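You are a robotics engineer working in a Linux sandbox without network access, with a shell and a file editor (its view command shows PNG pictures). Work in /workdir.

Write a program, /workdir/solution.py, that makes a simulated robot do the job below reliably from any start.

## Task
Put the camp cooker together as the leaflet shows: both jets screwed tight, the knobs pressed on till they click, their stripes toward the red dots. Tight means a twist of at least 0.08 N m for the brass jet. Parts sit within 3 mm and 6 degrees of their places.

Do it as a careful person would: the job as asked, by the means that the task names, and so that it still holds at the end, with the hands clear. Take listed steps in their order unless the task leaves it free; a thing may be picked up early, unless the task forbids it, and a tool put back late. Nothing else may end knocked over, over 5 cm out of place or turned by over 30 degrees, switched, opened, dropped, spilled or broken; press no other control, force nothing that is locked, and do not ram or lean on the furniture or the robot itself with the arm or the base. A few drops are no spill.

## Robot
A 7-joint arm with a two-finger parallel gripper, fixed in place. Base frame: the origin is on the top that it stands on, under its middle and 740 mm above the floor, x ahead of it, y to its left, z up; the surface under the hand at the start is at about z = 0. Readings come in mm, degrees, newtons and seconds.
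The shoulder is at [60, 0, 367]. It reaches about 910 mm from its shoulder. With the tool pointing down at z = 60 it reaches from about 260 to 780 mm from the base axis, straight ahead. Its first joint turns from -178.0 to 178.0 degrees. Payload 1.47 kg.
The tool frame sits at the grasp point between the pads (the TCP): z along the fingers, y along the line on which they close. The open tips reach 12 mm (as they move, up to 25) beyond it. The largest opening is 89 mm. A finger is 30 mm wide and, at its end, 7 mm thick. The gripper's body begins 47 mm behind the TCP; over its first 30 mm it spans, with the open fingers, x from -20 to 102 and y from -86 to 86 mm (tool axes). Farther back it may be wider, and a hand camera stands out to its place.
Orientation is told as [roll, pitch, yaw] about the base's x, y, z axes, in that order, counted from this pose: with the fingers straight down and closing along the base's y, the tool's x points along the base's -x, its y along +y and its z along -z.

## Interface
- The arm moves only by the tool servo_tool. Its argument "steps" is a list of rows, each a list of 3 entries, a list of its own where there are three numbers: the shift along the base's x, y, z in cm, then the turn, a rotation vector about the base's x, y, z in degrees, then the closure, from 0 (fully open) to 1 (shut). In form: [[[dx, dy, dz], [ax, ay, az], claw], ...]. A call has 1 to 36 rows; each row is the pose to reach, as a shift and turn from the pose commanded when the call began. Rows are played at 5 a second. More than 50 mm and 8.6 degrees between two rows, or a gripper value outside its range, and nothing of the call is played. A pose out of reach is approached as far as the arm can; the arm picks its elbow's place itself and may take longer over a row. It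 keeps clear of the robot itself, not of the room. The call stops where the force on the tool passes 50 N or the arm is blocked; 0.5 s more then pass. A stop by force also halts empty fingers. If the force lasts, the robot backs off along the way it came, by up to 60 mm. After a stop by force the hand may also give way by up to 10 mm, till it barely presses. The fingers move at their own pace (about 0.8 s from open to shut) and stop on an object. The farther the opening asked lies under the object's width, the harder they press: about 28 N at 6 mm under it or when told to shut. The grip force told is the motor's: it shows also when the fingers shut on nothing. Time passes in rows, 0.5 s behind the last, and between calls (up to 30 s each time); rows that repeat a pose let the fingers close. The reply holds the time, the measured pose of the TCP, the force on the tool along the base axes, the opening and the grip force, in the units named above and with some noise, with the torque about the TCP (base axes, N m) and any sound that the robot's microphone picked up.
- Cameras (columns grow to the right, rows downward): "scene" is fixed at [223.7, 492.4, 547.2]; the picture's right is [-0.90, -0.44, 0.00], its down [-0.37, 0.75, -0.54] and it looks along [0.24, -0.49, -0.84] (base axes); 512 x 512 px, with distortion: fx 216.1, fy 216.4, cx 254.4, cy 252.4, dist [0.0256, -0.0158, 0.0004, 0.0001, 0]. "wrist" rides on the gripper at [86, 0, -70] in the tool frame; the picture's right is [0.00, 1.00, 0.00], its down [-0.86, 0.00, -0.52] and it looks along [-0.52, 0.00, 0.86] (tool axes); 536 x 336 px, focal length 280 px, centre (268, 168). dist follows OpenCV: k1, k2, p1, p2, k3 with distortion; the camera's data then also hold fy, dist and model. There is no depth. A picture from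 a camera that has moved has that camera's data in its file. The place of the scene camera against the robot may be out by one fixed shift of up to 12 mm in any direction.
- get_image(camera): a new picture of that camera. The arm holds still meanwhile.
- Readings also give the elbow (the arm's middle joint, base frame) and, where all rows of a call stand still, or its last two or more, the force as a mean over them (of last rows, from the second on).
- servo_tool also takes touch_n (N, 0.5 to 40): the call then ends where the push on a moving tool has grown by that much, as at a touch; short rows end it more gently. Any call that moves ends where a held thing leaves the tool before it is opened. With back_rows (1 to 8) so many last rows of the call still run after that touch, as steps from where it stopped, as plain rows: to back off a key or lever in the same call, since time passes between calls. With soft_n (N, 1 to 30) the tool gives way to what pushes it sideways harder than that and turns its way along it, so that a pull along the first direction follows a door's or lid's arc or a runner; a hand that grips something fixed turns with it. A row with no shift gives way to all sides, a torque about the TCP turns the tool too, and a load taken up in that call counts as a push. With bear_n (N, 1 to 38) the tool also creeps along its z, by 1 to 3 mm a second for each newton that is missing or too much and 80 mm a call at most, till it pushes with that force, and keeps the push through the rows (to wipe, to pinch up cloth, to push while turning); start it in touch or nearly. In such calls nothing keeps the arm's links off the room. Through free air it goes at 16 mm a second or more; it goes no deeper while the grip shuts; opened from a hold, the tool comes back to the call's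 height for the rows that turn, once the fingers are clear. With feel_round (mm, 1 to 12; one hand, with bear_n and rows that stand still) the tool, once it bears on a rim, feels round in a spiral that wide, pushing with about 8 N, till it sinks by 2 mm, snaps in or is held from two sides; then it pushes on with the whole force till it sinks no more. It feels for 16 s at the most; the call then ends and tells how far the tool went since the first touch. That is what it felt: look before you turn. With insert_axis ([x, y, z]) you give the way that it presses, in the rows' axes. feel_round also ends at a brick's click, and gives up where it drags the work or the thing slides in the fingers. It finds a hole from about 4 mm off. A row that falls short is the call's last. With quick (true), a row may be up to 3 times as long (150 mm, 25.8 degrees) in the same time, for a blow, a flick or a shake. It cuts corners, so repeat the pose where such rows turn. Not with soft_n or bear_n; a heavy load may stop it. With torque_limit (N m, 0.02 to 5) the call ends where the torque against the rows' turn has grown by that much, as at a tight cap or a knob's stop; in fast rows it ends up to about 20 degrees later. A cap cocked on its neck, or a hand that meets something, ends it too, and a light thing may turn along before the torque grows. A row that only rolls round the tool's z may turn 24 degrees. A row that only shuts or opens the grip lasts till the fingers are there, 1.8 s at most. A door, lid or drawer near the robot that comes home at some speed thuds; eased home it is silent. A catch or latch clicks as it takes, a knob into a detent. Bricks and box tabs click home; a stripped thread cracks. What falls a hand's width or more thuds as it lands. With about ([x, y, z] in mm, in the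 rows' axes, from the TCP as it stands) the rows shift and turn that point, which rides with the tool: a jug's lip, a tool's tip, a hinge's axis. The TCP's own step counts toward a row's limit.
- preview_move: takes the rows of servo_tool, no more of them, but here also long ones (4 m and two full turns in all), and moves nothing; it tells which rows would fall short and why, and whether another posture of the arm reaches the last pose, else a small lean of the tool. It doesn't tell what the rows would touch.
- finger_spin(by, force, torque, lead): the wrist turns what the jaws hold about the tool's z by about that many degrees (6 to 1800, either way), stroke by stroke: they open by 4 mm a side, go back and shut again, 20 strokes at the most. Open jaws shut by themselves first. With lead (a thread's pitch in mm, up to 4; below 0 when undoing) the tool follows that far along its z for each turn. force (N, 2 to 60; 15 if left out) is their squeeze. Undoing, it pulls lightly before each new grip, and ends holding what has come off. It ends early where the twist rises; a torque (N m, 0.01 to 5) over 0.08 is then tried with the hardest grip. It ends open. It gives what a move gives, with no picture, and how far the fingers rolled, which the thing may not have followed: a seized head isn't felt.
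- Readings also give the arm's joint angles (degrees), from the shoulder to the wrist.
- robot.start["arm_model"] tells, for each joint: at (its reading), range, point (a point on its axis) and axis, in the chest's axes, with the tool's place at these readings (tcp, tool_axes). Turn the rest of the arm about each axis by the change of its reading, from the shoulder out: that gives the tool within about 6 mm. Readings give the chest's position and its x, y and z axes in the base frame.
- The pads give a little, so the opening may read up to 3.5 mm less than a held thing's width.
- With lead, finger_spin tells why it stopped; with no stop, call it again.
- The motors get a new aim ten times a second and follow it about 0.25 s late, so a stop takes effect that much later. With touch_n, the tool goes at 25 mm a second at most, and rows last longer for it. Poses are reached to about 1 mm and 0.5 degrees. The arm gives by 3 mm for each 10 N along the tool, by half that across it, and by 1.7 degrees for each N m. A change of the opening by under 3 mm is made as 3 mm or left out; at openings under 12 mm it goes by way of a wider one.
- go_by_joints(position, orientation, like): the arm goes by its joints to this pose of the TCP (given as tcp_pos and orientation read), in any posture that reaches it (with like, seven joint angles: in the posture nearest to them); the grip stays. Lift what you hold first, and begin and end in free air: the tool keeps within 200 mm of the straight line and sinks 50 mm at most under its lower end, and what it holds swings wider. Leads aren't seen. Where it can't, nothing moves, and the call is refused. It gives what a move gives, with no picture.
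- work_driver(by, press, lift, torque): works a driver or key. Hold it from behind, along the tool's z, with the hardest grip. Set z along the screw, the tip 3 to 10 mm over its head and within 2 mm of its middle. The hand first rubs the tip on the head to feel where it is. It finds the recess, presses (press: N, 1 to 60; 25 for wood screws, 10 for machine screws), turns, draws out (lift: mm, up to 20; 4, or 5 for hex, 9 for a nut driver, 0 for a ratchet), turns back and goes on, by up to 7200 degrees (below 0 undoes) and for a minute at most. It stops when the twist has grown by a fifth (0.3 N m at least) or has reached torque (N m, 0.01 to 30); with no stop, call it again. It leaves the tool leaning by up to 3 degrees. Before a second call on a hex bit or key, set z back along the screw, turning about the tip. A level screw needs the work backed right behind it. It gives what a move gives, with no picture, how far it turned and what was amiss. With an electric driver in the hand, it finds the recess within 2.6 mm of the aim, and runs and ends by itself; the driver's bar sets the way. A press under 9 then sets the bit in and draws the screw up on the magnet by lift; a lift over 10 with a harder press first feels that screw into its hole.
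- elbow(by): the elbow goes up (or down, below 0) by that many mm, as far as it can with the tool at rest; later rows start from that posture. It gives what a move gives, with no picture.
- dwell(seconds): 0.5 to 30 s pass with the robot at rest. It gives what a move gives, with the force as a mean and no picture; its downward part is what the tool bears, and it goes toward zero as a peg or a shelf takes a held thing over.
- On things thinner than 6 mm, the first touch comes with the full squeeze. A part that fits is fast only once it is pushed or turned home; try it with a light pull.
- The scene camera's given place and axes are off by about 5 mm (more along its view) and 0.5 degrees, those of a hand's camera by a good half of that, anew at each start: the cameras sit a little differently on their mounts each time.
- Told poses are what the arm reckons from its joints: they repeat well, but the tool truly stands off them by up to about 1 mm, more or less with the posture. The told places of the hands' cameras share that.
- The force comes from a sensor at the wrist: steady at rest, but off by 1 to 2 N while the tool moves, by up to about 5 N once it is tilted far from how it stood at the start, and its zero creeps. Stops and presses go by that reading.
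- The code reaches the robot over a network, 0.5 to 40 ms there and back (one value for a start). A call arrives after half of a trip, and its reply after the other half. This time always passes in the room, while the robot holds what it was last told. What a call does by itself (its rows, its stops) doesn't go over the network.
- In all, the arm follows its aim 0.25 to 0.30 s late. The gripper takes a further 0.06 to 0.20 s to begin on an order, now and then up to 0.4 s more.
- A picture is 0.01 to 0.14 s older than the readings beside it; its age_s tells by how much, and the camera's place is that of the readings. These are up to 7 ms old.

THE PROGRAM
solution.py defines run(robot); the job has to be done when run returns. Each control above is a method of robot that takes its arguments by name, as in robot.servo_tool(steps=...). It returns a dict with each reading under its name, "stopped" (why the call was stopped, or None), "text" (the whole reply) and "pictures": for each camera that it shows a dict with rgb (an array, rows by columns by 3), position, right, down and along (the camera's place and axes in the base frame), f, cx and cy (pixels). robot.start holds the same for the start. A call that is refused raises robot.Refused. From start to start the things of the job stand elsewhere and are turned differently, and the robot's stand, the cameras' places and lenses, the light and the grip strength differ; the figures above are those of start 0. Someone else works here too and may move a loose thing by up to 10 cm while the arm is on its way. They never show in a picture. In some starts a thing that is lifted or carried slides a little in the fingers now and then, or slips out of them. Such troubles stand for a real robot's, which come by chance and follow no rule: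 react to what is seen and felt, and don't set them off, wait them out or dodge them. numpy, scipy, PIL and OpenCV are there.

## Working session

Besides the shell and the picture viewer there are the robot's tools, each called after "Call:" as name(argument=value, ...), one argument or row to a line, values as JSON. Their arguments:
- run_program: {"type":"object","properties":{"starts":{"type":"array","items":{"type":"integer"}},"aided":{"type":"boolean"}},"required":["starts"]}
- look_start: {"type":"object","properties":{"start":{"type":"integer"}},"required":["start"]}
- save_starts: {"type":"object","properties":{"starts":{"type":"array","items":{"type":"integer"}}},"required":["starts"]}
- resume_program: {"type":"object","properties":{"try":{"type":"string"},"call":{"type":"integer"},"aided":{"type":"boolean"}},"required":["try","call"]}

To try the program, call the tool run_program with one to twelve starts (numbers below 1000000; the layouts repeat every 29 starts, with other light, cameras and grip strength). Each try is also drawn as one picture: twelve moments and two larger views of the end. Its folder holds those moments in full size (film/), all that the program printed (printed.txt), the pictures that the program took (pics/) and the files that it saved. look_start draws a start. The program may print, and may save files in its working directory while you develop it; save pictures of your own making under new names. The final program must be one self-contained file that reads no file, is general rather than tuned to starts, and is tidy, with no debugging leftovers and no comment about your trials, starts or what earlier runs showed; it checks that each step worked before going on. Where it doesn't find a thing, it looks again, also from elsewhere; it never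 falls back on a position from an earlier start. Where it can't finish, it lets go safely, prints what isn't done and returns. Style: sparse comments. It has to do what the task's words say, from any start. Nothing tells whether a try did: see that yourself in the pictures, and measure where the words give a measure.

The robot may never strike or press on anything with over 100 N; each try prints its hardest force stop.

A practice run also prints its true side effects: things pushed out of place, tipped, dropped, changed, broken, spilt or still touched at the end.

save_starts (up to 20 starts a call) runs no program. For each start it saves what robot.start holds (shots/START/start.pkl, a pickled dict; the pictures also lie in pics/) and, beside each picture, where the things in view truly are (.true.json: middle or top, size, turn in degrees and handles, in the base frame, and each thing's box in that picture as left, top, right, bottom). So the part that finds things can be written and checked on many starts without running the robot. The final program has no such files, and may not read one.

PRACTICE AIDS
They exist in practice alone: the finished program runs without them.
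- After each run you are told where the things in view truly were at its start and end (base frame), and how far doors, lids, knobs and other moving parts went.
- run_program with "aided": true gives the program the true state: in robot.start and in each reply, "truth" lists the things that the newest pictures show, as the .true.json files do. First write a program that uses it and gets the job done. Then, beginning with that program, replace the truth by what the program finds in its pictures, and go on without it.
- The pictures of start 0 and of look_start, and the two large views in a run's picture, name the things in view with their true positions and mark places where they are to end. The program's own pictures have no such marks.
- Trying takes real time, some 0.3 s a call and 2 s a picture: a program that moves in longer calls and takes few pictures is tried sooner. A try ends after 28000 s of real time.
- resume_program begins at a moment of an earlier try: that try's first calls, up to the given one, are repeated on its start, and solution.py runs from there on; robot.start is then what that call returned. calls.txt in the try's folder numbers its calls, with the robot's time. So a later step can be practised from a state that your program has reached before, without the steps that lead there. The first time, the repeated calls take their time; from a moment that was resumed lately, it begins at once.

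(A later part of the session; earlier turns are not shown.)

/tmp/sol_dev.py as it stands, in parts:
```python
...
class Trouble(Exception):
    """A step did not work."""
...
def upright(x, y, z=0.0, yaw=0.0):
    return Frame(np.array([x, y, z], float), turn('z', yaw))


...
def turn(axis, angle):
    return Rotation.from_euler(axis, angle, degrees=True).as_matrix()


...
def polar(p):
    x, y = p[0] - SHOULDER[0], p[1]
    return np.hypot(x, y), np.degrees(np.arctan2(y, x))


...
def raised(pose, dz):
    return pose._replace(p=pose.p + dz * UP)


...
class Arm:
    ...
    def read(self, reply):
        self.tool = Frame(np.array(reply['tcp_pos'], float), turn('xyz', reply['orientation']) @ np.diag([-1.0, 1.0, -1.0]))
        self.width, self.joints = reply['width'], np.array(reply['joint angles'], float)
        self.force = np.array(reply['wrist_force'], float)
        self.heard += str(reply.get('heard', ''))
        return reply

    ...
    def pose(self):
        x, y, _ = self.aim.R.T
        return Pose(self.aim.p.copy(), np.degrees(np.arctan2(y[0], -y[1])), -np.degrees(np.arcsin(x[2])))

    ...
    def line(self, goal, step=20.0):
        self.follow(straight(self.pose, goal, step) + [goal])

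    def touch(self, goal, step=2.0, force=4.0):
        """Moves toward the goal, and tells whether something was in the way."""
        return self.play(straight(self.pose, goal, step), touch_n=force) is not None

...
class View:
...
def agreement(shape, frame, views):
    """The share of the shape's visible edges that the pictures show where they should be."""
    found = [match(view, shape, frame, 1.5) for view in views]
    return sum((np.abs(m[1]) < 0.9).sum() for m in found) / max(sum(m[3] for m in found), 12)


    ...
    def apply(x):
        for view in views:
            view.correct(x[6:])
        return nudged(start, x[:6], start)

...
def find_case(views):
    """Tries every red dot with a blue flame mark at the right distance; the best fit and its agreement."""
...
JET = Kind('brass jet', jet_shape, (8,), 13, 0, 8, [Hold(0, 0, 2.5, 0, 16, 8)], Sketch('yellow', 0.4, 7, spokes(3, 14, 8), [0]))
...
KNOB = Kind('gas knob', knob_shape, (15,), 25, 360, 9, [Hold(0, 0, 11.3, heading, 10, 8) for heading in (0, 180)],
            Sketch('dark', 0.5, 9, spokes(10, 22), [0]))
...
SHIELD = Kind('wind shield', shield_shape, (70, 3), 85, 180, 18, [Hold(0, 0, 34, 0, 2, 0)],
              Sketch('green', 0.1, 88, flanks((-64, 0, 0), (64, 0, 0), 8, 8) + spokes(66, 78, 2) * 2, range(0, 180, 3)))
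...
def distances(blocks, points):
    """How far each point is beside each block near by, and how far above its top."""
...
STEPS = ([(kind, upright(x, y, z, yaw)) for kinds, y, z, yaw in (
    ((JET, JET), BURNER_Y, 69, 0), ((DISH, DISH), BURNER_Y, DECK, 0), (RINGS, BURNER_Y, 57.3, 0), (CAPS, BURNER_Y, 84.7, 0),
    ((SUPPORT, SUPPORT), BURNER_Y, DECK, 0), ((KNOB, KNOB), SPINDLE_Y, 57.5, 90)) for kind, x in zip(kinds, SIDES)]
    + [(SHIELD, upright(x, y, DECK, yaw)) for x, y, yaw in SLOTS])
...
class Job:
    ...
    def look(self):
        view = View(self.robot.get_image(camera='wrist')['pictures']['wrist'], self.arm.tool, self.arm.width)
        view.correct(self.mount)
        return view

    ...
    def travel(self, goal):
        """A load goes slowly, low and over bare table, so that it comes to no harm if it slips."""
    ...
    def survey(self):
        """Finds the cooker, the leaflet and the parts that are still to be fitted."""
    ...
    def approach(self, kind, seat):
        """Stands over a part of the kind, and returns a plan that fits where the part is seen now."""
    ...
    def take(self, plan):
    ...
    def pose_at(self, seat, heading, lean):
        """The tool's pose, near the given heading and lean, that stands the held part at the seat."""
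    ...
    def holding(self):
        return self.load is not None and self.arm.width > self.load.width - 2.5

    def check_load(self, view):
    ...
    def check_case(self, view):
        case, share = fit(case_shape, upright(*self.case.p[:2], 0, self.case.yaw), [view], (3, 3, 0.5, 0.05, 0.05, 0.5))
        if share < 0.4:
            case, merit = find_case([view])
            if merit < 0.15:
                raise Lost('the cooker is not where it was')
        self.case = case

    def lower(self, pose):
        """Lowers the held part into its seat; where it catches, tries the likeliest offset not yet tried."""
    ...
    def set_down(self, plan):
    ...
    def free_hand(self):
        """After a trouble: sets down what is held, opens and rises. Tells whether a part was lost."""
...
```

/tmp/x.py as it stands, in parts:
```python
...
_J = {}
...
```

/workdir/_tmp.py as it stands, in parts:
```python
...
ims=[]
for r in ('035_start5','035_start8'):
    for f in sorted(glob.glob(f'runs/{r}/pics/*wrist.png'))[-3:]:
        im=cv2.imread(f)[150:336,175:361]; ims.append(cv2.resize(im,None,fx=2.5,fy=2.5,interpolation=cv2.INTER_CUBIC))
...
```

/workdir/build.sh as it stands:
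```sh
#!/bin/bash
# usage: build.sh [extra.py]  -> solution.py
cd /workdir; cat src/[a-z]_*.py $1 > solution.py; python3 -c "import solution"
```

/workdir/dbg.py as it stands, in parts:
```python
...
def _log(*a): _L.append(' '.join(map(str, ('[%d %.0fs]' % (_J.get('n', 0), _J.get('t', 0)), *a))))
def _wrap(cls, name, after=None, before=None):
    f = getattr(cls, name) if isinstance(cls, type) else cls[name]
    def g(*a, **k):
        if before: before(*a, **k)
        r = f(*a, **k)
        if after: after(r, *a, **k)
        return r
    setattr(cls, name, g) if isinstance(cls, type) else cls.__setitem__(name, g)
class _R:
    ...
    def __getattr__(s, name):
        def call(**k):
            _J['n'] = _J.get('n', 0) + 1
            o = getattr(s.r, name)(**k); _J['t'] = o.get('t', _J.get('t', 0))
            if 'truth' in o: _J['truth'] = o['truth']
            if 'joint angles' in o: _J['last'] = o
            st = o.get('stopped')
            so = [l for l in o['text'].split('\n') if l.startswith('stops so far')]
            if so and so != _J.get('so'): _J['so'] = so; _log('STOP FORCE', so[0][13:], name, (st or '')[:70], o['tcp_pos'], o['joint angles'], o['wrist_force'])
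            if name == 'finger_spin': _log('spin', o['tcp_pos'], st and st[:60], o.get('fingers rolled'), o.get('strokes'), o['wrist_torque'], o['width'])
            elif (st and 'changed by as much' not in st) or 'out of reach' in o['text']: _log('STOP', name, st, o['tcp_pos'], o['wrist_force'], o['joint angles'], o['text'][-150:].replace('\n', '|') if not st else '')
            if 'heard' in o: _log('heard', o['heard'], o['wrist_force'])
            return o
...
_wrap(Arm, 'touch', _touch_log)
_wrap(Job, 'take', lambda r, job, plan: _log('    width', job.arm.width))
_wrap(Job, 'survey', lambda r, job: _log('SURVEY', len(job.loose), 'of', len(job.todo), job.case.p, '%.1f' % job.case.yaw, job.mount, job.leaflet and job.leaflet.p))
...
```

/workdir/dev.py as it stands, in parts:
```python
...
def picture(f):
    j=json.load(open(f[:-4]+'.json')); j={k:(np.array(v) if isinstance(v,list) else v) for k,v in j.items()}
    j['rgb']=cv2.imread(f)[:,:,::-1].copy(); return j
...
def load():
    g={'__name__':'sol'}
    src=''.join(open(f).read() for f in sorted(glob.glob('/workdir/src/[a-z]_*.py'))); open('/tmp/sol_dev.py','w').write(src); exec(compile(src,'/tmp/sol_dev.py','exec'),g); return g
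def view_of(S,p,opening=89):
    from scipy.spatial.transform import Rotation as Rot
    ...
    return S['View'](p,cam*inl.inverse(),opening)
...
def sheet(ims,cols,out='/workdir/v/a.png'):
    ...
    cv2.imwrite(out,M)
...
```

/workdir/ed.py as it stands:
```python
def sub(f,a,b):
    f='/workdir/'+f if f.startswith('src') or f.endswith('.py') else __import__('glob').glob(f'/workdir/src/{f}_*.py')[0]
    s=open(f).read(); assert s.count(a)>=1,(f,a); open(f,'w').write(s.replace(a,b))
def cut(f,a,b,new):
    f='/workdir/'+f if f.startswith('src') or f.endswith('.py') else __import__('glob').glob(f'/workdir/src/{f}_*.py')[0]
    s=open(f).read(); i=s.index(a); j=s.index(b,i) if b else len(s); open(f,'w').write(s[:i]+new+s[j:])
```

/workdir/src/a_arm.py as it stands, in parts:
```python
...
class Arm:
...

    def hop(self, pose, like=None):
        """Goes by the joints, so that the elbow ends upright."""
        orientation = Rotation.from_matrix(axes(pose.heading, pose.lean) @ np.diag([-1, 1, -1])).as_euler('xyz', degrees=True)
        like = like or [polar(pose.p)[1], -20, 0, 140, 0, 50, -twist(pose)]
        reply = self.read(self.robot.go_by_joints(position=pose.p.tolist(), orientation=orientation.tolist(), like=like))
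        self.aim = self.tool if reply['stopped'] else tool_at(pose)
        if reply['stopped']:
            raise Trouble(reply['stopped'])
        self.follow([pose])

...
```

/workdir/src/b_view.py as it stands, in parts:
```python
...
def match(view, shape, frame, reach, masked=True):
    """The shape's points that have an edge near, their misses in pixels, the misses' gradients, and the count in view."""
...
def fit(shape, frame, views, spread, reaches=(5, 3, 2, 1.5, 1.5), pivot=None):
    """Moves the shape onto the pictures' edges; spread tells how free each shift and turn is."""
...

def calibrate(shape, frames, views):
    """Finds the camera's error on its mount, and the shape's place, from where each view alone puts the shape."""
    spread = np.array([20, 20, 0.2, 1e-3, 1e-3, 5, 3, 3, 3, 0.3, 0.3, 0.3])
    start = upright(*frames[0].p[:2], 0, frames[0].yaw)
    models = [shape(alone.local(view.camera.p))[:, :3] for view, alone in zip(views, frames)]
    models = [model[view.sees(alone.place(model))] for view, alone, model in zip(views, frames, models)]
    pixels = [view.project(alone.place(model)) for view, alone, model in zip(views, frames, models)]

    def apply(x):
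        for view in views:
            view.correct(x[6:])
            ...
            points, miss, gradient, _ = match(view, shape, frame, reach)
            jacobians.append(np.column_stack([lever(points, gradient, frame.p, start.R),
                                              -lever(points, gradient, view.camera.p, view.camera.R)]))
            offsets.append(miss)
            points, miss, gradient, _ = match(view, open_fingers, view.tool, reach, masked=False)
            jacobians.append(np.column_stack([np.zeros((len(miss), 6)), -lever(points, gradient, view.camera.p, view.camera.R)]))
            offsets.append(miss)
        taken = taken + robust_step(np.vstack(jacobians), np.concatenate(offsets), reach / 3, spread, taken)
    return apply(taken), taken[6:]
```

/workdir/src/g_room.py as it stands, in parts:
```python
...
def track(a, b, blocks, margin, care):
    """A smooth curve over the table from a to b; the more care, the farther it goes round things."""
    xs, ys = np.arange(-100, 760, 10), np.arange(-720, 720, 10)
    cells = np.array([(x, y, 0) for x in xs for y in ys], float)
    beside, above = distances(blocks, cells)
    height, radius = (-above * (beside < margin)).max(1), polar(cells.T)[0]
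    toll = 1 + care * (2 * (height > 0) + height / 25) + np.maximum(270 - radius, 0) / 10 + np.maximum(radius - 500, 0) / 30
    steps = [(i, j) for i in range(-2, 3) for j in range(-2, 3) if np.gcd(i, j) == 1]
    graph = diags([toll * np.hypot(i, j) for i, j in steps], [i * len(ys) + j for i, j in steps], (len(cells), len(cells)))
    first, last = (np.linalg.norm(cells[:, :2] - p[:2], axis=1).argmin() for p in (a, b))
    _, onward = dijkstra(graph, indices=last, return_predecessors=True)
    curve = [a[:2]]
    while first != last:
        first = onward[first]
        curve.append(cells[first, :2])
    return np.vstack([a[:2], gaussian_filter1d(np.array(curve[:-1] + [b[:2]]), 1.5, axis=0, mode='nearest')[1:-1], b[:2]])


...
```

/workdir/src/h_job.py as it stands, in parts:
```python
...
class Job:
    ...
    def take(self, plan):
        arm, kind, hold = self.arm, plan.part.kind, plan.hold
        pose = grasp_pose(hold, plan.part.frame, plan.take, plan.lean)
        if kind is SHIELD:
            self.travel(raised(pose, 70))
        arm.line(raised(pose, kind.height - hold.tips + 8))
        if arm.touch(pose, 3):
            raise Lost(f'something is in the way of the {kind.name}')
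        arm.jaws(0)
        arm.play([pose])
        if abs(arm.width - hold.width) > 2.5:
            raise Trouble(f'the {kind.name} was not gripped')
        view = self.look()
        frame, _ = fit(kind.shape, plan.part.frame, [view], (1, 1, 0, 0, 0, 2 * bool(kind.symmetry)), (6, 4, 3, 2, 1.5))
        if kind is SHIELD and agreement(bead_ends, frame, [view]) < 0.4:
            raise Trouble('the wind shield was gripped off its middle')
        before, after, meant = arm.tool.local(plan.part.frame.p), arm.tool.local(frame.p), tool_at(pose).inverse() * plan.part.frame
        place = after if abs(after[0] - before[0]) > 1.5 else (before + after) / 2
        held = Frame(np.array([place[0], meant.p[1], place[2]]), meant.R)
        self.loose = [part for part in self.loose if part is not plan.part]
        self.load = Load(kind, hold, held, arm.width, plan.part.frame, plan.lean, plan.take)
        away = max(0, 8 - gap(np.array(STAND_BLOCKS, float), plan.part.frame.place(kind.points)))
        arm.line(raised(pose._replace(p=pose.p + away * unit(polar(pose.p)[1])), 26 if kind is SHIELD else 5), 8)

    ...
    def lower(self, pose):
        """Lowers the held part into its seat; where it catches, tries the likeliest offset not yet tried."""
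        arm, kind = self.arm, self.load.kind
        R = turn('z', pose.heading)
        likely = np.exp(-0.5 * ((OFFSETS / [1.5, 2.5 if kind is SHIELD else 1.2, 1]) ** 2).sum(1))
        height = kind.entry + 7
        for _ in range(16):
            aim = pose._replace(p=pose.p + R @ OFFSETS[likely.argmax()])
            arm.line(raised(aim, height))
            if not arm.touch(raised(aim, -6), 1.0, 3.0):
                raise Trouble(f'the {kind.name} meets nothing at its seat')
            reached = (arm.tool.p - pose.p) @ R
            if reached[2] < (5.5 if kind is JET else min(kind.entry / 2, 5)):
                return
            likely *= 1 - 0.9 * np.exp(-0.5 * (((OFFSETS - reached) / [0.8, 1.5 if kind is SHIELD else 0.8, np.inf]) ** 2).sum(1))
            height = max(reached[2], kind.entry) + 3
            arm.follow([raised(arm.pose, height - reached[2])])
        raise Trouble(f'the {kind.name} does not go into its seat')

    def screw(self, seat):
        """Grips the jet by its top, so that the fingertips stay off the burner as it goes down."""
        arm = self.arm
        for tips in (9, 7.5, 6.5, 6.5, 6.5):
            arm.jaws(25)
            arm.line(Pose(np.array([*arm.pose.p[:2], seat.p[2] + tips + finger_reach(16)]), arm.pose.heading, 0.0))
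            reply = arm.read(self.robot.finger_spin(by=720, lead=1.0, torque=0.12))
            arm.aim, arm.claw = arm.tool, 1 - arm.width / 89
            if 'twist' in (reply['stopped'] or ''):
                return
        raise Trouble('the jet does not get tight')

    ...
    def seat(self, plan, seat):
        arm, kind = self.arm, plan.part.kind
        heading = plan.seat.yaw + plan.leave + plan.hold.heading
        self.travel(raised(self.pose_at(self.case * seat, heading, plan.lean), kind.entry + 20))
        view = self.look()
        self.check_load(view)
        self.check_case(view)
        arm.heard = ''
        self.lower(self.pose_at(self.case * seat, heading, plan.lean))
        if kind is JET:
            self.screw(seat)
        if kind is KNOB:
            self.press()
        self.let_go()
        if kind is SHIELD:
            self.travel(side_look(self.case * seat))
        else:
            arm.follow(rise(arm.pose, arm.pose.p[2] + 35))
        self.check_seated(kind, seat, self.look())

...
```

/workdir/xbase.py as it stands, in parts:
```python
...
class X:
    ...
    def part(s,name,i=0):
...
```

View /workdir/v/a.png

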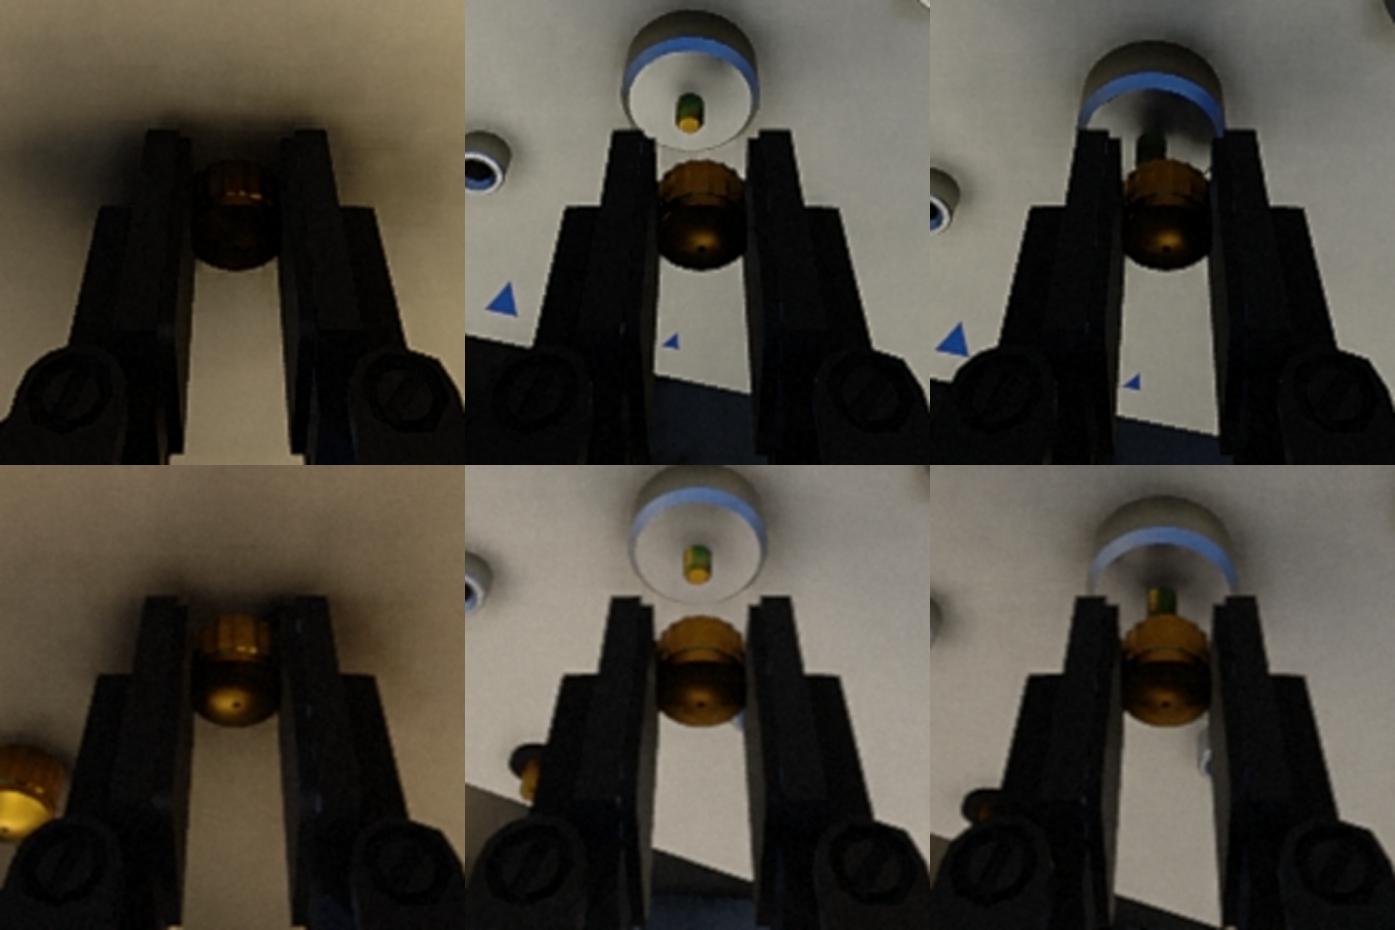

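```bash
cd /workdir && ./py <<'E'
from ed import *
cut('g',"    xs, ys = np.arange(-100, 760, 10)","    first, last = (np.linalg.norm(cells","""    xs, ys = np.arange(40, 760, 10), np.arange(-720, 720, 10)
    cells = np.array([(x, y, 0) for x in xs for y in ys], float)
    beside, above = distances(blocks, cells)
    height, radius = (-above * (beside < margin)).max(1), polar(cells.T)[0]
    toll = 1 + care * (2 * (height > 0) + np.minimum(height, 150) / 25) + np.maximum(270 - radius, 0) / 10 + np.maximum(radius - 500, 0) / 30
    toll[np.abs(cells[:, 1]) > 690] = 1e6
    steps = [(i, j) for i in range(-2, 3) for j in range(-2, 3) if np.gcd(i, j) == 1]
    graph = diags([toll * np.hypot(i, j) for i, j in steps], [i * len(ys) + j for i, j in steps], (len(cells), len(cells)))
""")
E
cat > /tmp/x1.py <<'E'
def _run(robot):
    job = Job(robot); job.survey(); arm = job.arm
    for step, offs in ((0, [(0,0),(1.5,0),(0,-1.5),(-2,2),(0,3)]), (10, [(0,0),(1.5,0),(-2,2)])):
        kind, seat = STEPS[step]
        plan = job.approach(kind, job.case * seat); job.take(plan)
        if plan.seat.p[2] < 10: print('detour'); job.set_down(plan); plan = job.approach(kind, job.case * seat); job.take(plan)
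        h = plan.seat.yaw + plan.leave + plan.hold.heading
        for k, (dx, dy) in enumerate(offs):
            job.travel(raised(job.pose_at(job.case * seat, h, plan.lean), 28)); v = job.look(); c0 = job.case
            job.check_load(v); job.check_case(v)
            p0 = job.pose_at(job.case * seat, h, plan.lean); R = turn('z', p0.heading)
            aim = p0._replace(p=p0.p + R @ [dx, dy, 11]); arm.line(aim); t0 = _J['t']
            r = arm.read(robot.servo_tool(steps=[[[0,0,0],[0,0,0],arm.claw]] * 2, bear_n=9, feel_round=4, insert_axis=[0,0,-1])); arm.aim = arm.tool
            print(kind.name, (dx, dy), 'case', (job.case.p - c0.p), 'end', (arm.tool.p - p0.p) @ R, arm.force, '%.0fs' % (_J['t'] - t0), r['stopped'], r.get('heard'))
            if k == 0: print(r['text'][-420:])
            arm.line(raised(arm.pose, 12), 3)
        job.free_hand()
E
cat dbg.py /tmp/x1.py > /tmp/x.py; ./build.sh /tmp/x.py; python3 t_route.py 9 8 3 4
```

```text
9 0.03706669807434082
8 0.03104853630065918
3 0.030996084213256836
4 0.03391575813293457
```

Call:
run_program(
  starts=[5,8,0],
)

```text
start 5: the program ran to its end; ended at 118 s after 76 calls; force stops 0; side effects: ck jet1 is still touched; picture: runs/036_start5/film.png
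truly, at the start (base frame, mm): cooker case middle [277.0, 30.0, 39.0], turned -86.0 degrees; drip dish middle [176.0, 494.0, 7.0], turned 35.0 degrees; large burner ring middle [176.0, -433.0, 17.0], turned 87.0 degrees; large burner cap middle [522.0, -309.0, 8.0], turned -93.0 degrees; pan support middle [95.0, 298.0, 31.0], turned 49.0 degrees; drip dish middle [473.0, -113.0, 7.0], turned -86.0 degrees; small burner ring middle [342.0, -461.0, 17.0], turned -40.0 degrees; small burner cap middle [236.0, -268.0, 8.0], turned 124.0 degrees; pan support middle [424.0, -335.0, 31.0], turned -80.0 degrees; wind shield middle [344.0, 358.0, 49.0], turned -107.0 degrees; wind shield middle [384.0, 345.0, 49.0], turned -107.0 degrees; wind shield middle [424.0, 333.0, 49.0], turned -107.0 degrees; wind shield middle [464.0, 320.0, 49.0], turned -107.0 degrees; brass jet middle [359.0, -185.0, 7.0], turned -76.0 degrees; gas knob middle [536.0, -386.0, 13.0], turned 122.0 degrees; gas knob middle [501.0, 75.0, 13.0], turned -74.0 degrees
truly, at the end (base frame, mm): cooker case middle [277.0, 32.0, 51.0], turned -85.0 degrees; drip dish middle [176.0, 494.0, 7.0], turned 35.0 degrees; large burner ring middle [176.0, -433.0, 17.0], turned 87.0 degrees; large burner cap middle [522.0, -309.0, 8.0], turned -93.0 degrees; pan support middle [95.0, 298.0, 31.0], turned 49.0 degrees; drip dish middle [473.0, -113.0, 7.0], turned -86.0 degrees; small burner ring middle [342.0, -461.0, 17.0], turned -40.0 degrees; pan support middle [424.0, -335.0, 31.0], turned -80.0 degrees; wind shield middle [344.0, 358.0, 49.0], turned -107.0 degrees; wind shield middle [384.0, 345.0, 49.0], turned -107.0 degrees; wind shield middle [424.0, 333.0, 49.0], turned -107.0 degrees; wind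 shield middle [464.0, 320.0, 49.0], turned -107.0 degrees; gas knob middle [536.0, -386.0, 13.0], turned 122.0 degrees; brass jet middle [282.0, 116.0, 99.0], turned -43.0 degrees; gas knob middle [501.0, 75.0, 13.0], turned -74.0 degrees; shield rack middle [403.0, 340.0, 13.0], turned -107.0 degrees
brass jet (0, 0) case [-1.4  1.6  0.3] end [-2.   0.7  1.9] [ 0.3  0.4 -0.1] 7s stopped in row 2: it sank and bears again, or is held from two sides; the commanded pose is now the measured one None
ce: 27.4
joint angles: [15.2, -5.2, 14.5, 172.5, 6.4, 12.6, -0.5]
elbow: [80.1, 19.1, 663.0]
joints allow a turn about the tool's z of: [180.0, -180.0]
the tool went since the first touch: [-2.3, -0.3, -4.6]
chest position: [-0.2, -0.1, 367.1]
chest axes: [[1.0, 0.0, 0.0], [0.0, 1.0, 0.0], [0.0, 0.0, 1.0]]
stopped in row 2: it sank and bears again, or is held from two sides; the commanded pose is now the measured one
Traceback (most recent call last):
  File "solution.py", line 1267, in run
    try: _run(_R(robot))
         ~~~~^^^^^^^^^^^
  File "solution.py", line 1283, in _run
    job.check_load(v); job.check_case(v)
                       ~~~~~~~~~~~~~~^^^
  File "solution.py", line 1224, in g
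    try: return f(*a, **k)
                ~^^^^^^^^^
  File "solution.py", line 1051, in check_case
    raise Lost('the cooker is not where it was')
<run_path>.Lost: the cooker is not where it was

[48 63s] SURVEY 15 of 16 [281.7  34.6   0.2] -86.4 [ 2.  -0.4  2.7  0.3 -0.6  0.8] [564.  42.   0.]
[73 114s] STOP servo_tool stopped in row 2: it sank and bears again, or is held from two sides; the commanded pose is now the meas
[76 118s] TROUBLE the cooker is not where it was
END 117.7 todo ['brass jet', 'brass jet', 'drip dish', 'drip dish', 'large burner ring', 'small burner ring', 'large burner cap', 'small burner cap', 'pan support', 'pan support', 'gas knob', 'gas knob', 'wind shield', 'wind shield', 'wind shield', 'wind shield']

start 8: the program ran to its end; ended at 278 s after 156 calls; force stops 0; side effects: none; picture: runs/036_start8/film.png
truly, at the start (base frame, mm): cooker case middle [299.0, 77.0, 39.0], turned -91.0 degrees; drip dish middle [252.0, 555.0, 7.0], turned 91.0 degrees; large burner ring middle [287.0, -283.0, 17.0], turned 55.0 degrees; large burner cap middle [194.0, -329.0, 8.0], turned -112.0 degrees; pan support middle [179.0, 431.0, 31.0], turned 127.0 degrees; drip dish middle [416.0, -208.0, 7.0], turned -102.0 degrees; small burner ring middle [559.0, -143.0, 17.0], turned -173.0 degrees; small burner cap middle [453.0, -56.0, 8.0], turned 101.0 degrees; pan support middle [469.0, -348.0, 31.0], turned 29.0 degrees; wind shield middle [329.0, 390.0, 49.0], turned -102.0 degrees; wind shield middle [370.0, 381.0, 49.0], turned -102.0 degrees; wind shield middle [411.0, 373.0, 49.0], turned -102.0 degrees; wind shield middle [452.0, 364.0, 49.0], turned -102.0 degrees; gas knob middle [268.0, -213.0, 13.0], turned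 174.0 degrees; gas knob middle [444.0, 65.0, 13.0], turned 115.0 degrees; cooker leaflet middle [653.0, 117.0, 133.0], turned -94.0 degrees
truly, at the end (base frame, mm): cooker case middle [297.0, 76.0, 39.0], turned -90.0 degrees; drip dish middle [252.0, 555.0, 7.0], turned 91.0 degrees; large burner ring middle [287.0, -283.0, 17.0], turned 55.0 degrees; large burner cap middle [194.0, -329.0, 8.0], turned -112.0 degrees; pan support middle [179.0, 431.0, 31.0], turned 127.0 degrees; drip dish middle [416.0, -208.0, 7.0], turned -102.0 degrees; small burner ring middle [559.0, -143.0, 17.0], turned -173.0 degrees; small burner cap middle [453.0, -56.0, 8.0], turned 101.0 degrees; pan support middle [469.0, -348.0, 31.0], turned 29.0 degrees; wind shield middle [329.0, 390.0, 49.0], turned -102.0 degrees; wind shield middle [370.0, 381.0, 49.0], turned -102.0 degrees; wind shield middle [411.0, 373.0, 49.0], turned -102.0 degrees; wind shield middle [452.0, 364.0, 49.0], turned -102.0 degrees; brass jet middle [202.0, -134.0, 7.0], turned 96.0 degrees; gas knob middle [268.0, -213.0, 13.0], turned 175.0 degrees; brass jet middle [181.0, -184.0, 7.0], turned -39.0 degrees
 or is held from two sides; the commanded pose is now the measured one None
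gas knob (0, 0) case [-0.6  0.3 -0.1] end [ 1.  -0.1  1.3] [-1.3  0.3  1.6] 7s stopped in row 2: it sank and bears again, or is held from two sides; the commanded pose is now the measured one None
 27.8
joint angles: [31.5, 13.7, 17.7, 148.2, 169.1, -19.3, -121.3]
elbow: [151.9, 74.9, 639.9]
joints allow a turn about the tool's z of: [300.0, -120.0]
the tool went since the first touch: [1.1, -0.2, 0.2]
chest position: [0.0, -0.1, 367.0]
chest axes: [[1.0, 0.0, 0.0], [0.0, 1.0, 0.0], [0.0, 0.0, 1.0]]
stopped in row 2: it sank and bears again, or is held from two sides; the commanded pose is now the measured one
gas knob (1.5, 0) case [ 0.1 -0.1  0.3] end [-0.8  0.5  0.8] [-0.1 -0.1  1.1] 6s stopped in row 2: it sank and bears again, or is held from two sides; the commanded pose is now the measured one None
gas knob (-2, 2) case [-0.1  0.3 -0.2] end [-0.7 -0.5  0.9] [0.3 0.5 1.4] 5s stopped in row 2: it sank and bears again, or is held from two sides; the commanded pose is now the measured one None
[51 63s] SURVEY 16 of 16 [301.2  83.6  -0. ] -90.6 [ 1.  -0.9  4.7  0.2 -0.3  0.1] [554. 118.   0.]
[75 112s] STOP servo_tool stopped in row 2: it sank and bears again, or is held from two sides; the commanded pose is now the meas
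[80 126s] STOP servo_tool stopped in row 2: it sank and bears again, or is held from two sides; the commanded pose is now the meas
[85 137s] STOP servo_tool stopped in row 2: it sank and bears again, or is held from two sides; the commanded pose is now the meas
[90 151s] STOP servo_tool stopped in row 2: it sank and bears again, or is held from two sides; the commanded pose is now the meas
[95 165s] STOP servo_tool stopped in row 2: it sank and bears again, or is held from two sides; the commanded pose is now the meas
[127 225s] STOP servo_tool stopped in row 2: it sank and bears again, or is held from two sides; the commanded pose is now the mea
[134 237s] STOP servo_tool stopped in row 2: it sank and bears again, or is held from two sides; the commanded pose is now the mea
[141 249s] STOP servo_tool stopped in row 2: it sank and bears again, or is held from two sides; the commanded pose is now the mea
END 277.5 todo ['brass jet', 'brass jet', 'drip dish', 'drip dish', 'large burner ring', 'small burner ring', 'large burner cap', 'small burner cap', 'pan support', 'pan support', 'gas knob', 'gas knob', 'wind shield', 'wind shield', 'wind shield', 'wind shield']

start 0: the program ran to its end; ended at 88 s after 59 calls; force stops 0; side effects: none; picture: runs/036_start0/film.png
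truly, at the start (base frame, mm): cooker case middle [272.0, 111.0, 39.0], turned -98.0 degrees; drip dish middle [69.0, 416.0, 7.0], turned -103.0 degrees; large burner ring middle [509.0, -414.0, 17.0], turned 88.0 degrees; large burner cap middle [179.0, -181.0, 8.0], turned -58.0 degrees; pan support middle [220.0, 365.0, 31.0], turned -90.0 degrees; drip dish middle [446.0, -167.0, 7.0], turned -93.0 degrees; small burner ring middle [342.0, -170.0, 17.0], turned -148.0 degrees; small burner cap middle [138.0, -302.0, 8.0], turned -93.0 degrees; pan support middle [463.0, -285.0, 31.0], turned 87.0 degrees; wind shield middle [400.0, 400.0, 49.0], turned -80.0 degrees; wind shield middle [441.0, 407.0, 49.0], turned -80.0 degrees; wind shield middle [483.0, 414.0, 49.0], turned -80.0 degrees; wind shield middle [524.0, 421.0, 49.0], turned -80.0 degrees; brass jet middle [241.0, -250.0, 7.0], turned 92.0 degrees; gas knob middle [264.0, -158.0, 13.0], turned -134.0 degrees; brass jet middle [271.0, -424.0, 7.0], turned -59.0 degrees
truly, at the end (base frame, mm): cooker case middle [272.0, 111.0, 39.0], turned -98.0 degrees; drip dish middle [69.0, 416.0, 7.0], turned -103.0 degrees; large burner ring middle [509.0, -414.0, 17.0], turned 88.0 degrees; large burner cap middle [179.0, -181.0, 8.0], turned -58.0 degrees; pan support middle [220.0, 365.0, 31.0], turned -90.0 degrees; drip dish middle [446.0, -167.0, 7.0], turned -93.0 degrees; small burner ring middle [342.0, -170.0, 17.0], turned -148.0 degrees; small burner cap middle [138.0, -302.0, 8.0], turned -93.0 degrees; pan support middle [463.0, -285.0, 31.0], turned 87.0 degrees; wind shield middle [400.0, 400.0, 49.0], turned -80.0 degrees; wind shield middle [441.0, 407.0, 49.0], turned -80.0 degrees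; wind shield middle [483.0, 414.0, 49.0], turned -80.0 degrees; wind shield middle [524.0, 421.0, 49.0], turned -80.0 degrees; brass jet middle [241.0, -250.0, 7.0], turned 92.0 degrees; gas knob middle [264.0, -158.0, 13.0], turned -134.0 degrees; brass jet middle [289.0, -226.0, 8.0], turned -50.0 degrees
ook(); c0 = job.case
    ~~~~~~~~~~^^^^^^^^^^^^^^^^^^^^^^^^^^^^^^^^^^^^^^^^^^^^^^^^^^^^^^^^
  File "solution.py", line 887, in travel
    arm.glide(route(arm.pose, eased(goal), centre, points, self.blocks(), gait), gait.step)
    ~~~~~~~~~^^^^^^^^^^^^^^^^^^^^^^^^^^^^^^^^^^^^^^^^^^^^^^^^^^^^^^^^^^^^^^^^^^^^^^^^^^^^^^
  File "solution.py", line 190, in glide
    self.follow(rows[:count])
    ~~~~~~~~~~~^^^^^^^^^^^^^^
  File "solution.py", line 165, in follow
    raise Trouble(stopped)
<run_path>.Trouble: stopped in row 17: the held thing left the tool; the commanded pose is now the measured one

[48 62s] SURVEY 16 of 16 [276.2 117.4   0.1] -98.4 [ 2.7  0.4 -2.6  0.1 -0.3  0.1] [558.  60.   0.]
[59 88s] STOP servo_tool stopped in row 17: the held thing left the tool; the commanded pose is now the measured one [300.8, -180.
[59 88s] TROUBLE stopped in row 17: the held thing left the tool; the commanded pose is now the measured one
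END 88.1 todo ['brass jet', 'brass jet', 'drip dish', 'drip dish', 'large burner ring', 'small burner ring', 'large burner cap', 'small burner cap', 'pan support', 'pan support', 'gas knob', 'gas knob', 'wind shield', 'wind shield', 'wind shield', 'wind shield']
```

```bash
cd /workdir && grep -E "^(brass|gas)" runs/036_start8/printed.txt | cut -c1-110; cat runs/036_start5/log.txt | cut -c1-170; ./py <<'E'
import dev,glob,cv2,numpy as np,pickle
ims=[]
for f in sorted(glob.glob(f'runs/036_start5/pics/*wrist.png'))[-2:]:
    ims.append(cv2.imread(f))
dev.sheet(ims,2)
E
```

```text
brass jet (0, 0) case [-0.2  0.3 -0. ] end [-0.3 -0.1  3.5] [-0.2  0.6  0.5] 7s stopped in row 2: it sank and 
brass jet (1.5, 0) case [-0.1 -0.3  0.1] end [-0.6  0.6  2.8] [ 0.5  0.  -0.4] 9s stopped in row 2: it sank an
brass jet (0, -1.5) case [-0.3 -0.1 -0.1] end [-0.1 -0.1  2.7] [-0.1 -0.4  0.7] 6s stopped in row 2: it sank a
brass jet (-2, 2) case [ 0.2 -0.3 -0. ] end [-1.1 -0.   2.7] [0.6 0.5 0.7] 9s stopped in row 2: it sank and be
brass jet (0, 3) case [-0.2 -0.3 -0.1] end [-1.2  0.9  2.4] [ 0.1 -0.5  0.6] 10s stopped in row 2: it sank and
gas knob (0, 0) case [-0.6  0.3 -0.1] end [ 1.  -0.1  1.3] [-1.3  0.3  1.6] 7s stopped in row 2: it sank and b
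gas knob (1.5, 0) case [ 0.1 -0.1  0.3] end [-0.8  0.5  0.8] [-0.1 -0.1  1.1] 6s stopped in row 2: it sank and
gas knob (-2, 2) case [-0.1  0.3 -0.2] end [-0.7 -0.5  0.9] [0.3 0.5 1.4] 5s stopped in row 2: it sank and bea
[48 63s] SURVEY 15 of 16 [281.7  34.6   0.2] -86.4 [ 2.  -0.4  2.7  0.3 -0.6  0.8] [564.  42.   0.]
[48 63s] BRASS JET [  52.2 -284.3] cost 2 lean 0  r284 b-91 t1 r253 b27 t-3
[56 83s]     find_again [-1.2  0.9  0. ] [0. 0. 0.] 1.00
[61 88s]     take [-1.6 -0.5 -0. ] [-0.  0.  0.] 0.43
[62 89s]     width 15.6
[71 106s]     check_load [-0.   0.5 -0.3] [-0. -0. -0.] 0.95
[71 106s]     check_case [-0.6 -2.  -0.5] [-0.   0.  -0.2] 0.81
[73 114s] STOP servo_tool stopped in row 2: it sank and bears again, or is held from two sides; the commanded pose is now the measured one [283.5, 117.3, 99.2] [0.3, 0.4,
[76 118s]     check_load [-0.   0.1 -0.2] [-0. -0. -0.] 0.77
[76 118s]     check_case [-0.6  1.  -0.2] [ 0.   0.  -0.1] 0.19
[76 118s] TROUBLE the cooker is not where it was
```

View /workdir/v/a.png

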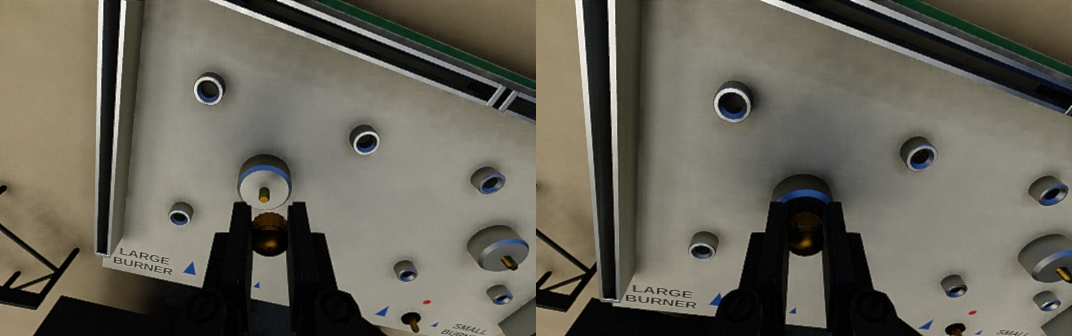

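```bash
cd /workdir; ./py <<'E'
import dev,sys,glob,numpy as np,inspect
S=dev.load(); globals().update({k:v for k,v in S.items() if not k.startswith('__')})
src=open('src/b_view.py').read(); src=src[src.index('def calibrate'):]
for tilt in (1e-3,1.0):
    exec(src.replace('1e-3, 1e-3','%g, %g'%(tilt,tilt)).replace('20, 20, 0.2','20, 20, %g'%(0.2 if tilt<.1 else 2)),S)
    for r in ('035_start5','036_start5','036_start8','036_start0'):
        fs=sorted(glob.glob(f'runs/{r}/pics/*wrist.png'))[11:15]
        views=[dev.view_of(S,dev.picture(f)) for f in fs]
        found=[find_case([v]) for v in views]
        case,mount=S['calibrate'](case_shape,[f for f,m in found],views)
        print(r,case.p,Rotation.from_matrix(case.R).as_euler('zyx',degrees=True),mount,np.array([np.median(np.abs(match(v,case_shape,case,2)[1])) for v in views]),np.array([np.median(np.abs(match(v,open_fingers,v.tool,2,False)[1])) for v in views]))
        if tilt<.1:
            for v in views:
                f,s=fit(case_shape,case,[v],(5,5,5,1,1,2),(4,3,2,1.5,1.5,1.5)); print('      ',f.p-case.p,Rotation.from_matrix(f.R@case.R.T).as_rotvec(degrees=True),'%.2f'%np.median(np.abs(match(v,case_shape,f,2)[1])))
E
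```

```text
035_start5 [281.5   34.57   0.21] [-86.34  -0.    -0.  ] [ 2.07 -0.23  2.4   0.28 -0.55  0.81] [0.21 0.3  0.62 0.26] [0.17 0.16 0.4  0.15]
       [ 0.24 -0.2   0.24] [-0.32 -0.21  0.04] 0.10
       [ 0.26 -0.2   0.11] [-0.31 -0.38  0.03] 0.22
       [0.44 1.08 0.43] [-0.35 -0.49  0.21] 0.14
       [ 0.22 -0.39  0.5 ] [-0.5  -0.29  0.09] 0.13
036_start5 [281.67  34.63   0.33] [-86.34  -0.    -0.  ] [ 2.06 -0.29  2.52  0.27 -0.56  0.78] [0.26 0.32 0.48 0.28] [0.19 0.2  0.43 0.19]
       [ 0.21 -0.06  0.27] [-0.32 -0.18  0.05] 0.11
       [ 0.  -0.3 -0. ] [-0.31 -0.33  0.05] 0.23
       [0.16 0.8  0.28] [-0.33 -0.48  0.23] 0.12
       [ 0.28 -0.44  0.18] [-0.47 -0.32  0.11] 0.13
036_start8 [301.14  83.66  -0.04] [-90.57   0.    -0.  ] [ 0.66 -0.83  4.71  0.24 -0.22  0.14] [0.29 0.39 0.2  0.26] [0.16 0.14 0.23 0.19]
       [-0.23  0.1   0.07] [0.03 0.19 0.01] 0.28
       [-0.35 -0.49 -0.91] [-0.16  0.16 -0.01] 0.43
       [-0.11  0.04  0.04] [-0.12  0.05  0.05] 0.18
       [ 0.11 -0.05 -0.09] [-0.12 -0.03 -0.04] 0.27
036_start0 [276.19 117.44   0.27] [-98.42   0.    -0.  ] [ 2.64  0.68 -2.78  0.13 -0.35  0.16] [0.11 0.14 0.17 0.17] [0.17 0.21 0.19 0.32]
       [-0.12  0.03  0.05] [0.07 0.02 0.  ] 0.09
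       [ 0.2  -0.05  0.32] [-0.11 -0.08  0.  ] 0.11
       [ 0.09 -0.1   0.13] [-0.1  -0.06  0.08] 0.13
       [-0.01  0.05 -0.04] [-0.18  0.1   0.  ] 0.11
035_start5 [281.7   34.61  -1.  ] [-86.41  -0.28  -0.25] [ 2.26 -1.31  4.02  0.16 -0.58  0.94] [0.19 0.22 0.58 0.17] [0.17 0.21 0.37 0.21]
036_start5 [281.93  34.74   0.89] [-86.44  -0.4   -0.21] [ 2.4  -0.15  2.29  0.26 -0.63  0.97] [0.21 0.24 0.28 0.25] [0.17 0.18 0.32 0.13]
036_start8 [301.12  83.64  -0.03] [-90.57   0.03  -0.07] [ 0.68 -0.86  4.7   0.23 -0.22  0.15] [0.27 0.39 0.21 0.27] [0.16 0.16 0.28 0.21]
036_start0 [276.17 117.41   0.35] [-98.41   0.04  -0.07] [ 2.64  0.66 -2.81  0.12 -0.35  0.16] [0.13 0.12 0.16 0.15] [0.14 0.21 0.24 0.28]
```

```bash
cd /workdir && for r in 036_start5 036_start8 036_start0; do cat runs/$r/pics/000_wrist.json | tr -d ' \n' | cut -c1-420; echo; done; for s in $(ls shots); do python3 -c "
import json,glob
j=json.load(open(glob.glob('shots/$s/pics/*wrist.json')[0])); print($s,{k:v for k,v in j.items() if k not in ('position','right','down','along','age_s')})"; done | sort -n | cut -c1-160
```

```text
{"position":[299.7,-366.5,408.9],"right":[-0.0041,1.0,-0.0043],"down":[0.853,0.0058,0.522],"along":[0.522,-0.0016,-0.853],"f":280.4,"cx":268.0,"cy":168.0,"age_s":0.048}

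{"position":[325.7,30.4,437.9],"right":[-0.0009,1.0,-0.0012],"down":[0.8558,0.0013,0.5173],"along":[0.5173,-0.0005,-0.8558],"f":280.4,"cx":268.0,"cy":168.0,"age_s":0.092}

{"position":[246.6,-221.3,337.2],"right":[-0.0003,1.0,-0.0015],"down":[0.8558,0.001,0.5174],"along":[0.5174,-0.0012,-0.8558],"f":280.4,"cx":268.0,"cy":168.0,"age_s":0.025}

0 {'f': 280.4, 'cx': 268.0, 'cy': 168.0}
1 {'f': 280.4, 'cx': 268.0, 'cy': 168.0}
2 {'f': 280.4, 'cx': 268.0, 'cy': 168.0}
3 {'f': 280.4, 'cx': 268.0, 'cy': 168.0}
4 {'f': 280.4, 'cx': 268.0, 'cy': 168.0}
5 {'f': 280.4, 'cx': 268.0, 'cy': 168.0}
6 {'f': 280.4, 'cx': 268.0, 'cy': 168.0}
7 {'f': 280.4, 'cx': 268.0, 'cy': 168.0}
8 {'f': 280.4, 'cx': 268.0, 'cy': 168.0}
9 {'f': 280.4, 'cx': 268.0, 'cy': 168.0}
10 {'f': 280.4, 'cx': 268.0, 'cy': 168.0}
11 {'f': 280.4, 'cx': 268.0, 'cy': 168.0}
12 {'f': 280.4, 'cx': 268.0, 'cy': 168.0}
13 {'f': 280.4, 'cx': 268.0, 'cy': 168.0}
14 {'f': 280.4, 'cx': 268.0, 'cy': 168.0}
15 {'f': 280.4, 'cx': 268.0, 'cy': 168.0}
16 {'f': 280.4, 'cx': 268.0, 'cy': 168.0}
17 {'f': 280.4, 'cx': 268.0, 'cy': 168.0}
18 {'f': 280.4, 'cx': 268.0, 'cy': 168.0}
19 {'f': 280.4, 'cx': 268.0, 'cy': 168.0}
```

```bash
cd /workdir && ./py <<'E'
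from ed import *
sub('a','''    def hop(self''','''    def feel(self):
        """Bears down lightly and feels round for a hole; tells whether it found one."""
        rows = [[[0, 0, 0], [0, 0, 0], self.claw]] * 2
        reply = self.read(self.robot.servo_tool(steps=rows, bear_n=9, feel_round=4, insert_axis=[0, 0, -1]))
        self.aim = self.tool
        return 'sank' in (reply['stopped'] or '')

    def hop(self''')
sub('b',"[20, 20, 0.2, 1e-3, 1e-3, 5, 3, 3, 3, 0.3, 0.3, 0.3]","[20, 20, 0.3, 0.15, 0.15, 5, 3, 3, 3, 0.3, 0.3, 0.3]")
sub('b',"    return apply(taken), taken[6:]","    frame = apply(taken)\n    return upright(*frame.p[:2], 0, frame.yaw), taken[6:]")
sub('h',"frame, _ = fit(kind.shape, plan.part.frame, [view], (1, 1","frame, share = fit(kind.shape, plan.part.frame, [view], (1, 1")
sub('h',"place = after if abs(after[0] - before[0]) > 1.5 else (before + after) / 2","place = before if share < 0.6 else after if abs(after[0] - before[0]) > 1.5 else (before + after) / 2")
sub('h','''        if kind is SHIELD and agreement(bead_ends, frame, [view]) < 0.4:
            raise Trouble('the wind shield was gripped off its middle')
''','')
sub('h',"(5.5 if kind is JET else min(kind.entry / 2, 5))","min(kind.entry / 2, 5)")
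sub('h','''    def screw(self''','''    def thread(self, pose):
        """Feels the held part onto its stud or spindle."""
        arm, kind = self.arm, self.load.kind
        for offset in ((0, 0), (3, 0), (-3, 0), (0, 3), (0, -3)):
            arm.line(pose._replace(p=pose.p + turn('z', pose.heading) @ [*offset, kind.entry + 4]), 8)
            found = arm.feel()
            if not self.holding():
                raise Trouble(f'the {kind.name} slipped out of the fingers')
            height = arm.tool.p[2] - pose.p[2]
            if found and -4 < height < 5.5 or arm.touch(raised(arm.pose, kind.entry + 4 - height), 1.5, 8):
                return
        raise Trouble(f'the {kind.name} does not go onto its seat')

    def screw(self''')
sub('h',"        self.lower(self.pose_at(self.case * seat, heading, plan.lean))","        (self.thread if kind in (JET, KNOB) else self.lower)(self.pose_at(self.case * seat, heading, plan.lean))")
sub('dbg.py',"'changed by as much' not in st)","'changed by as much' not in st and 'sank' not in st)")
sub('dbg.py',"_wrap(Job, 'take', lambda","_wrap(Job, 'thread', lambda r, job, pose: _log('    felt', (job.arm.tool.p - pose.p) @ turn('z', pose.heading)))\n_wrap(Job, 'take', lambda")
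E
./build.sh dbg.py
```

```text
(no output)
```

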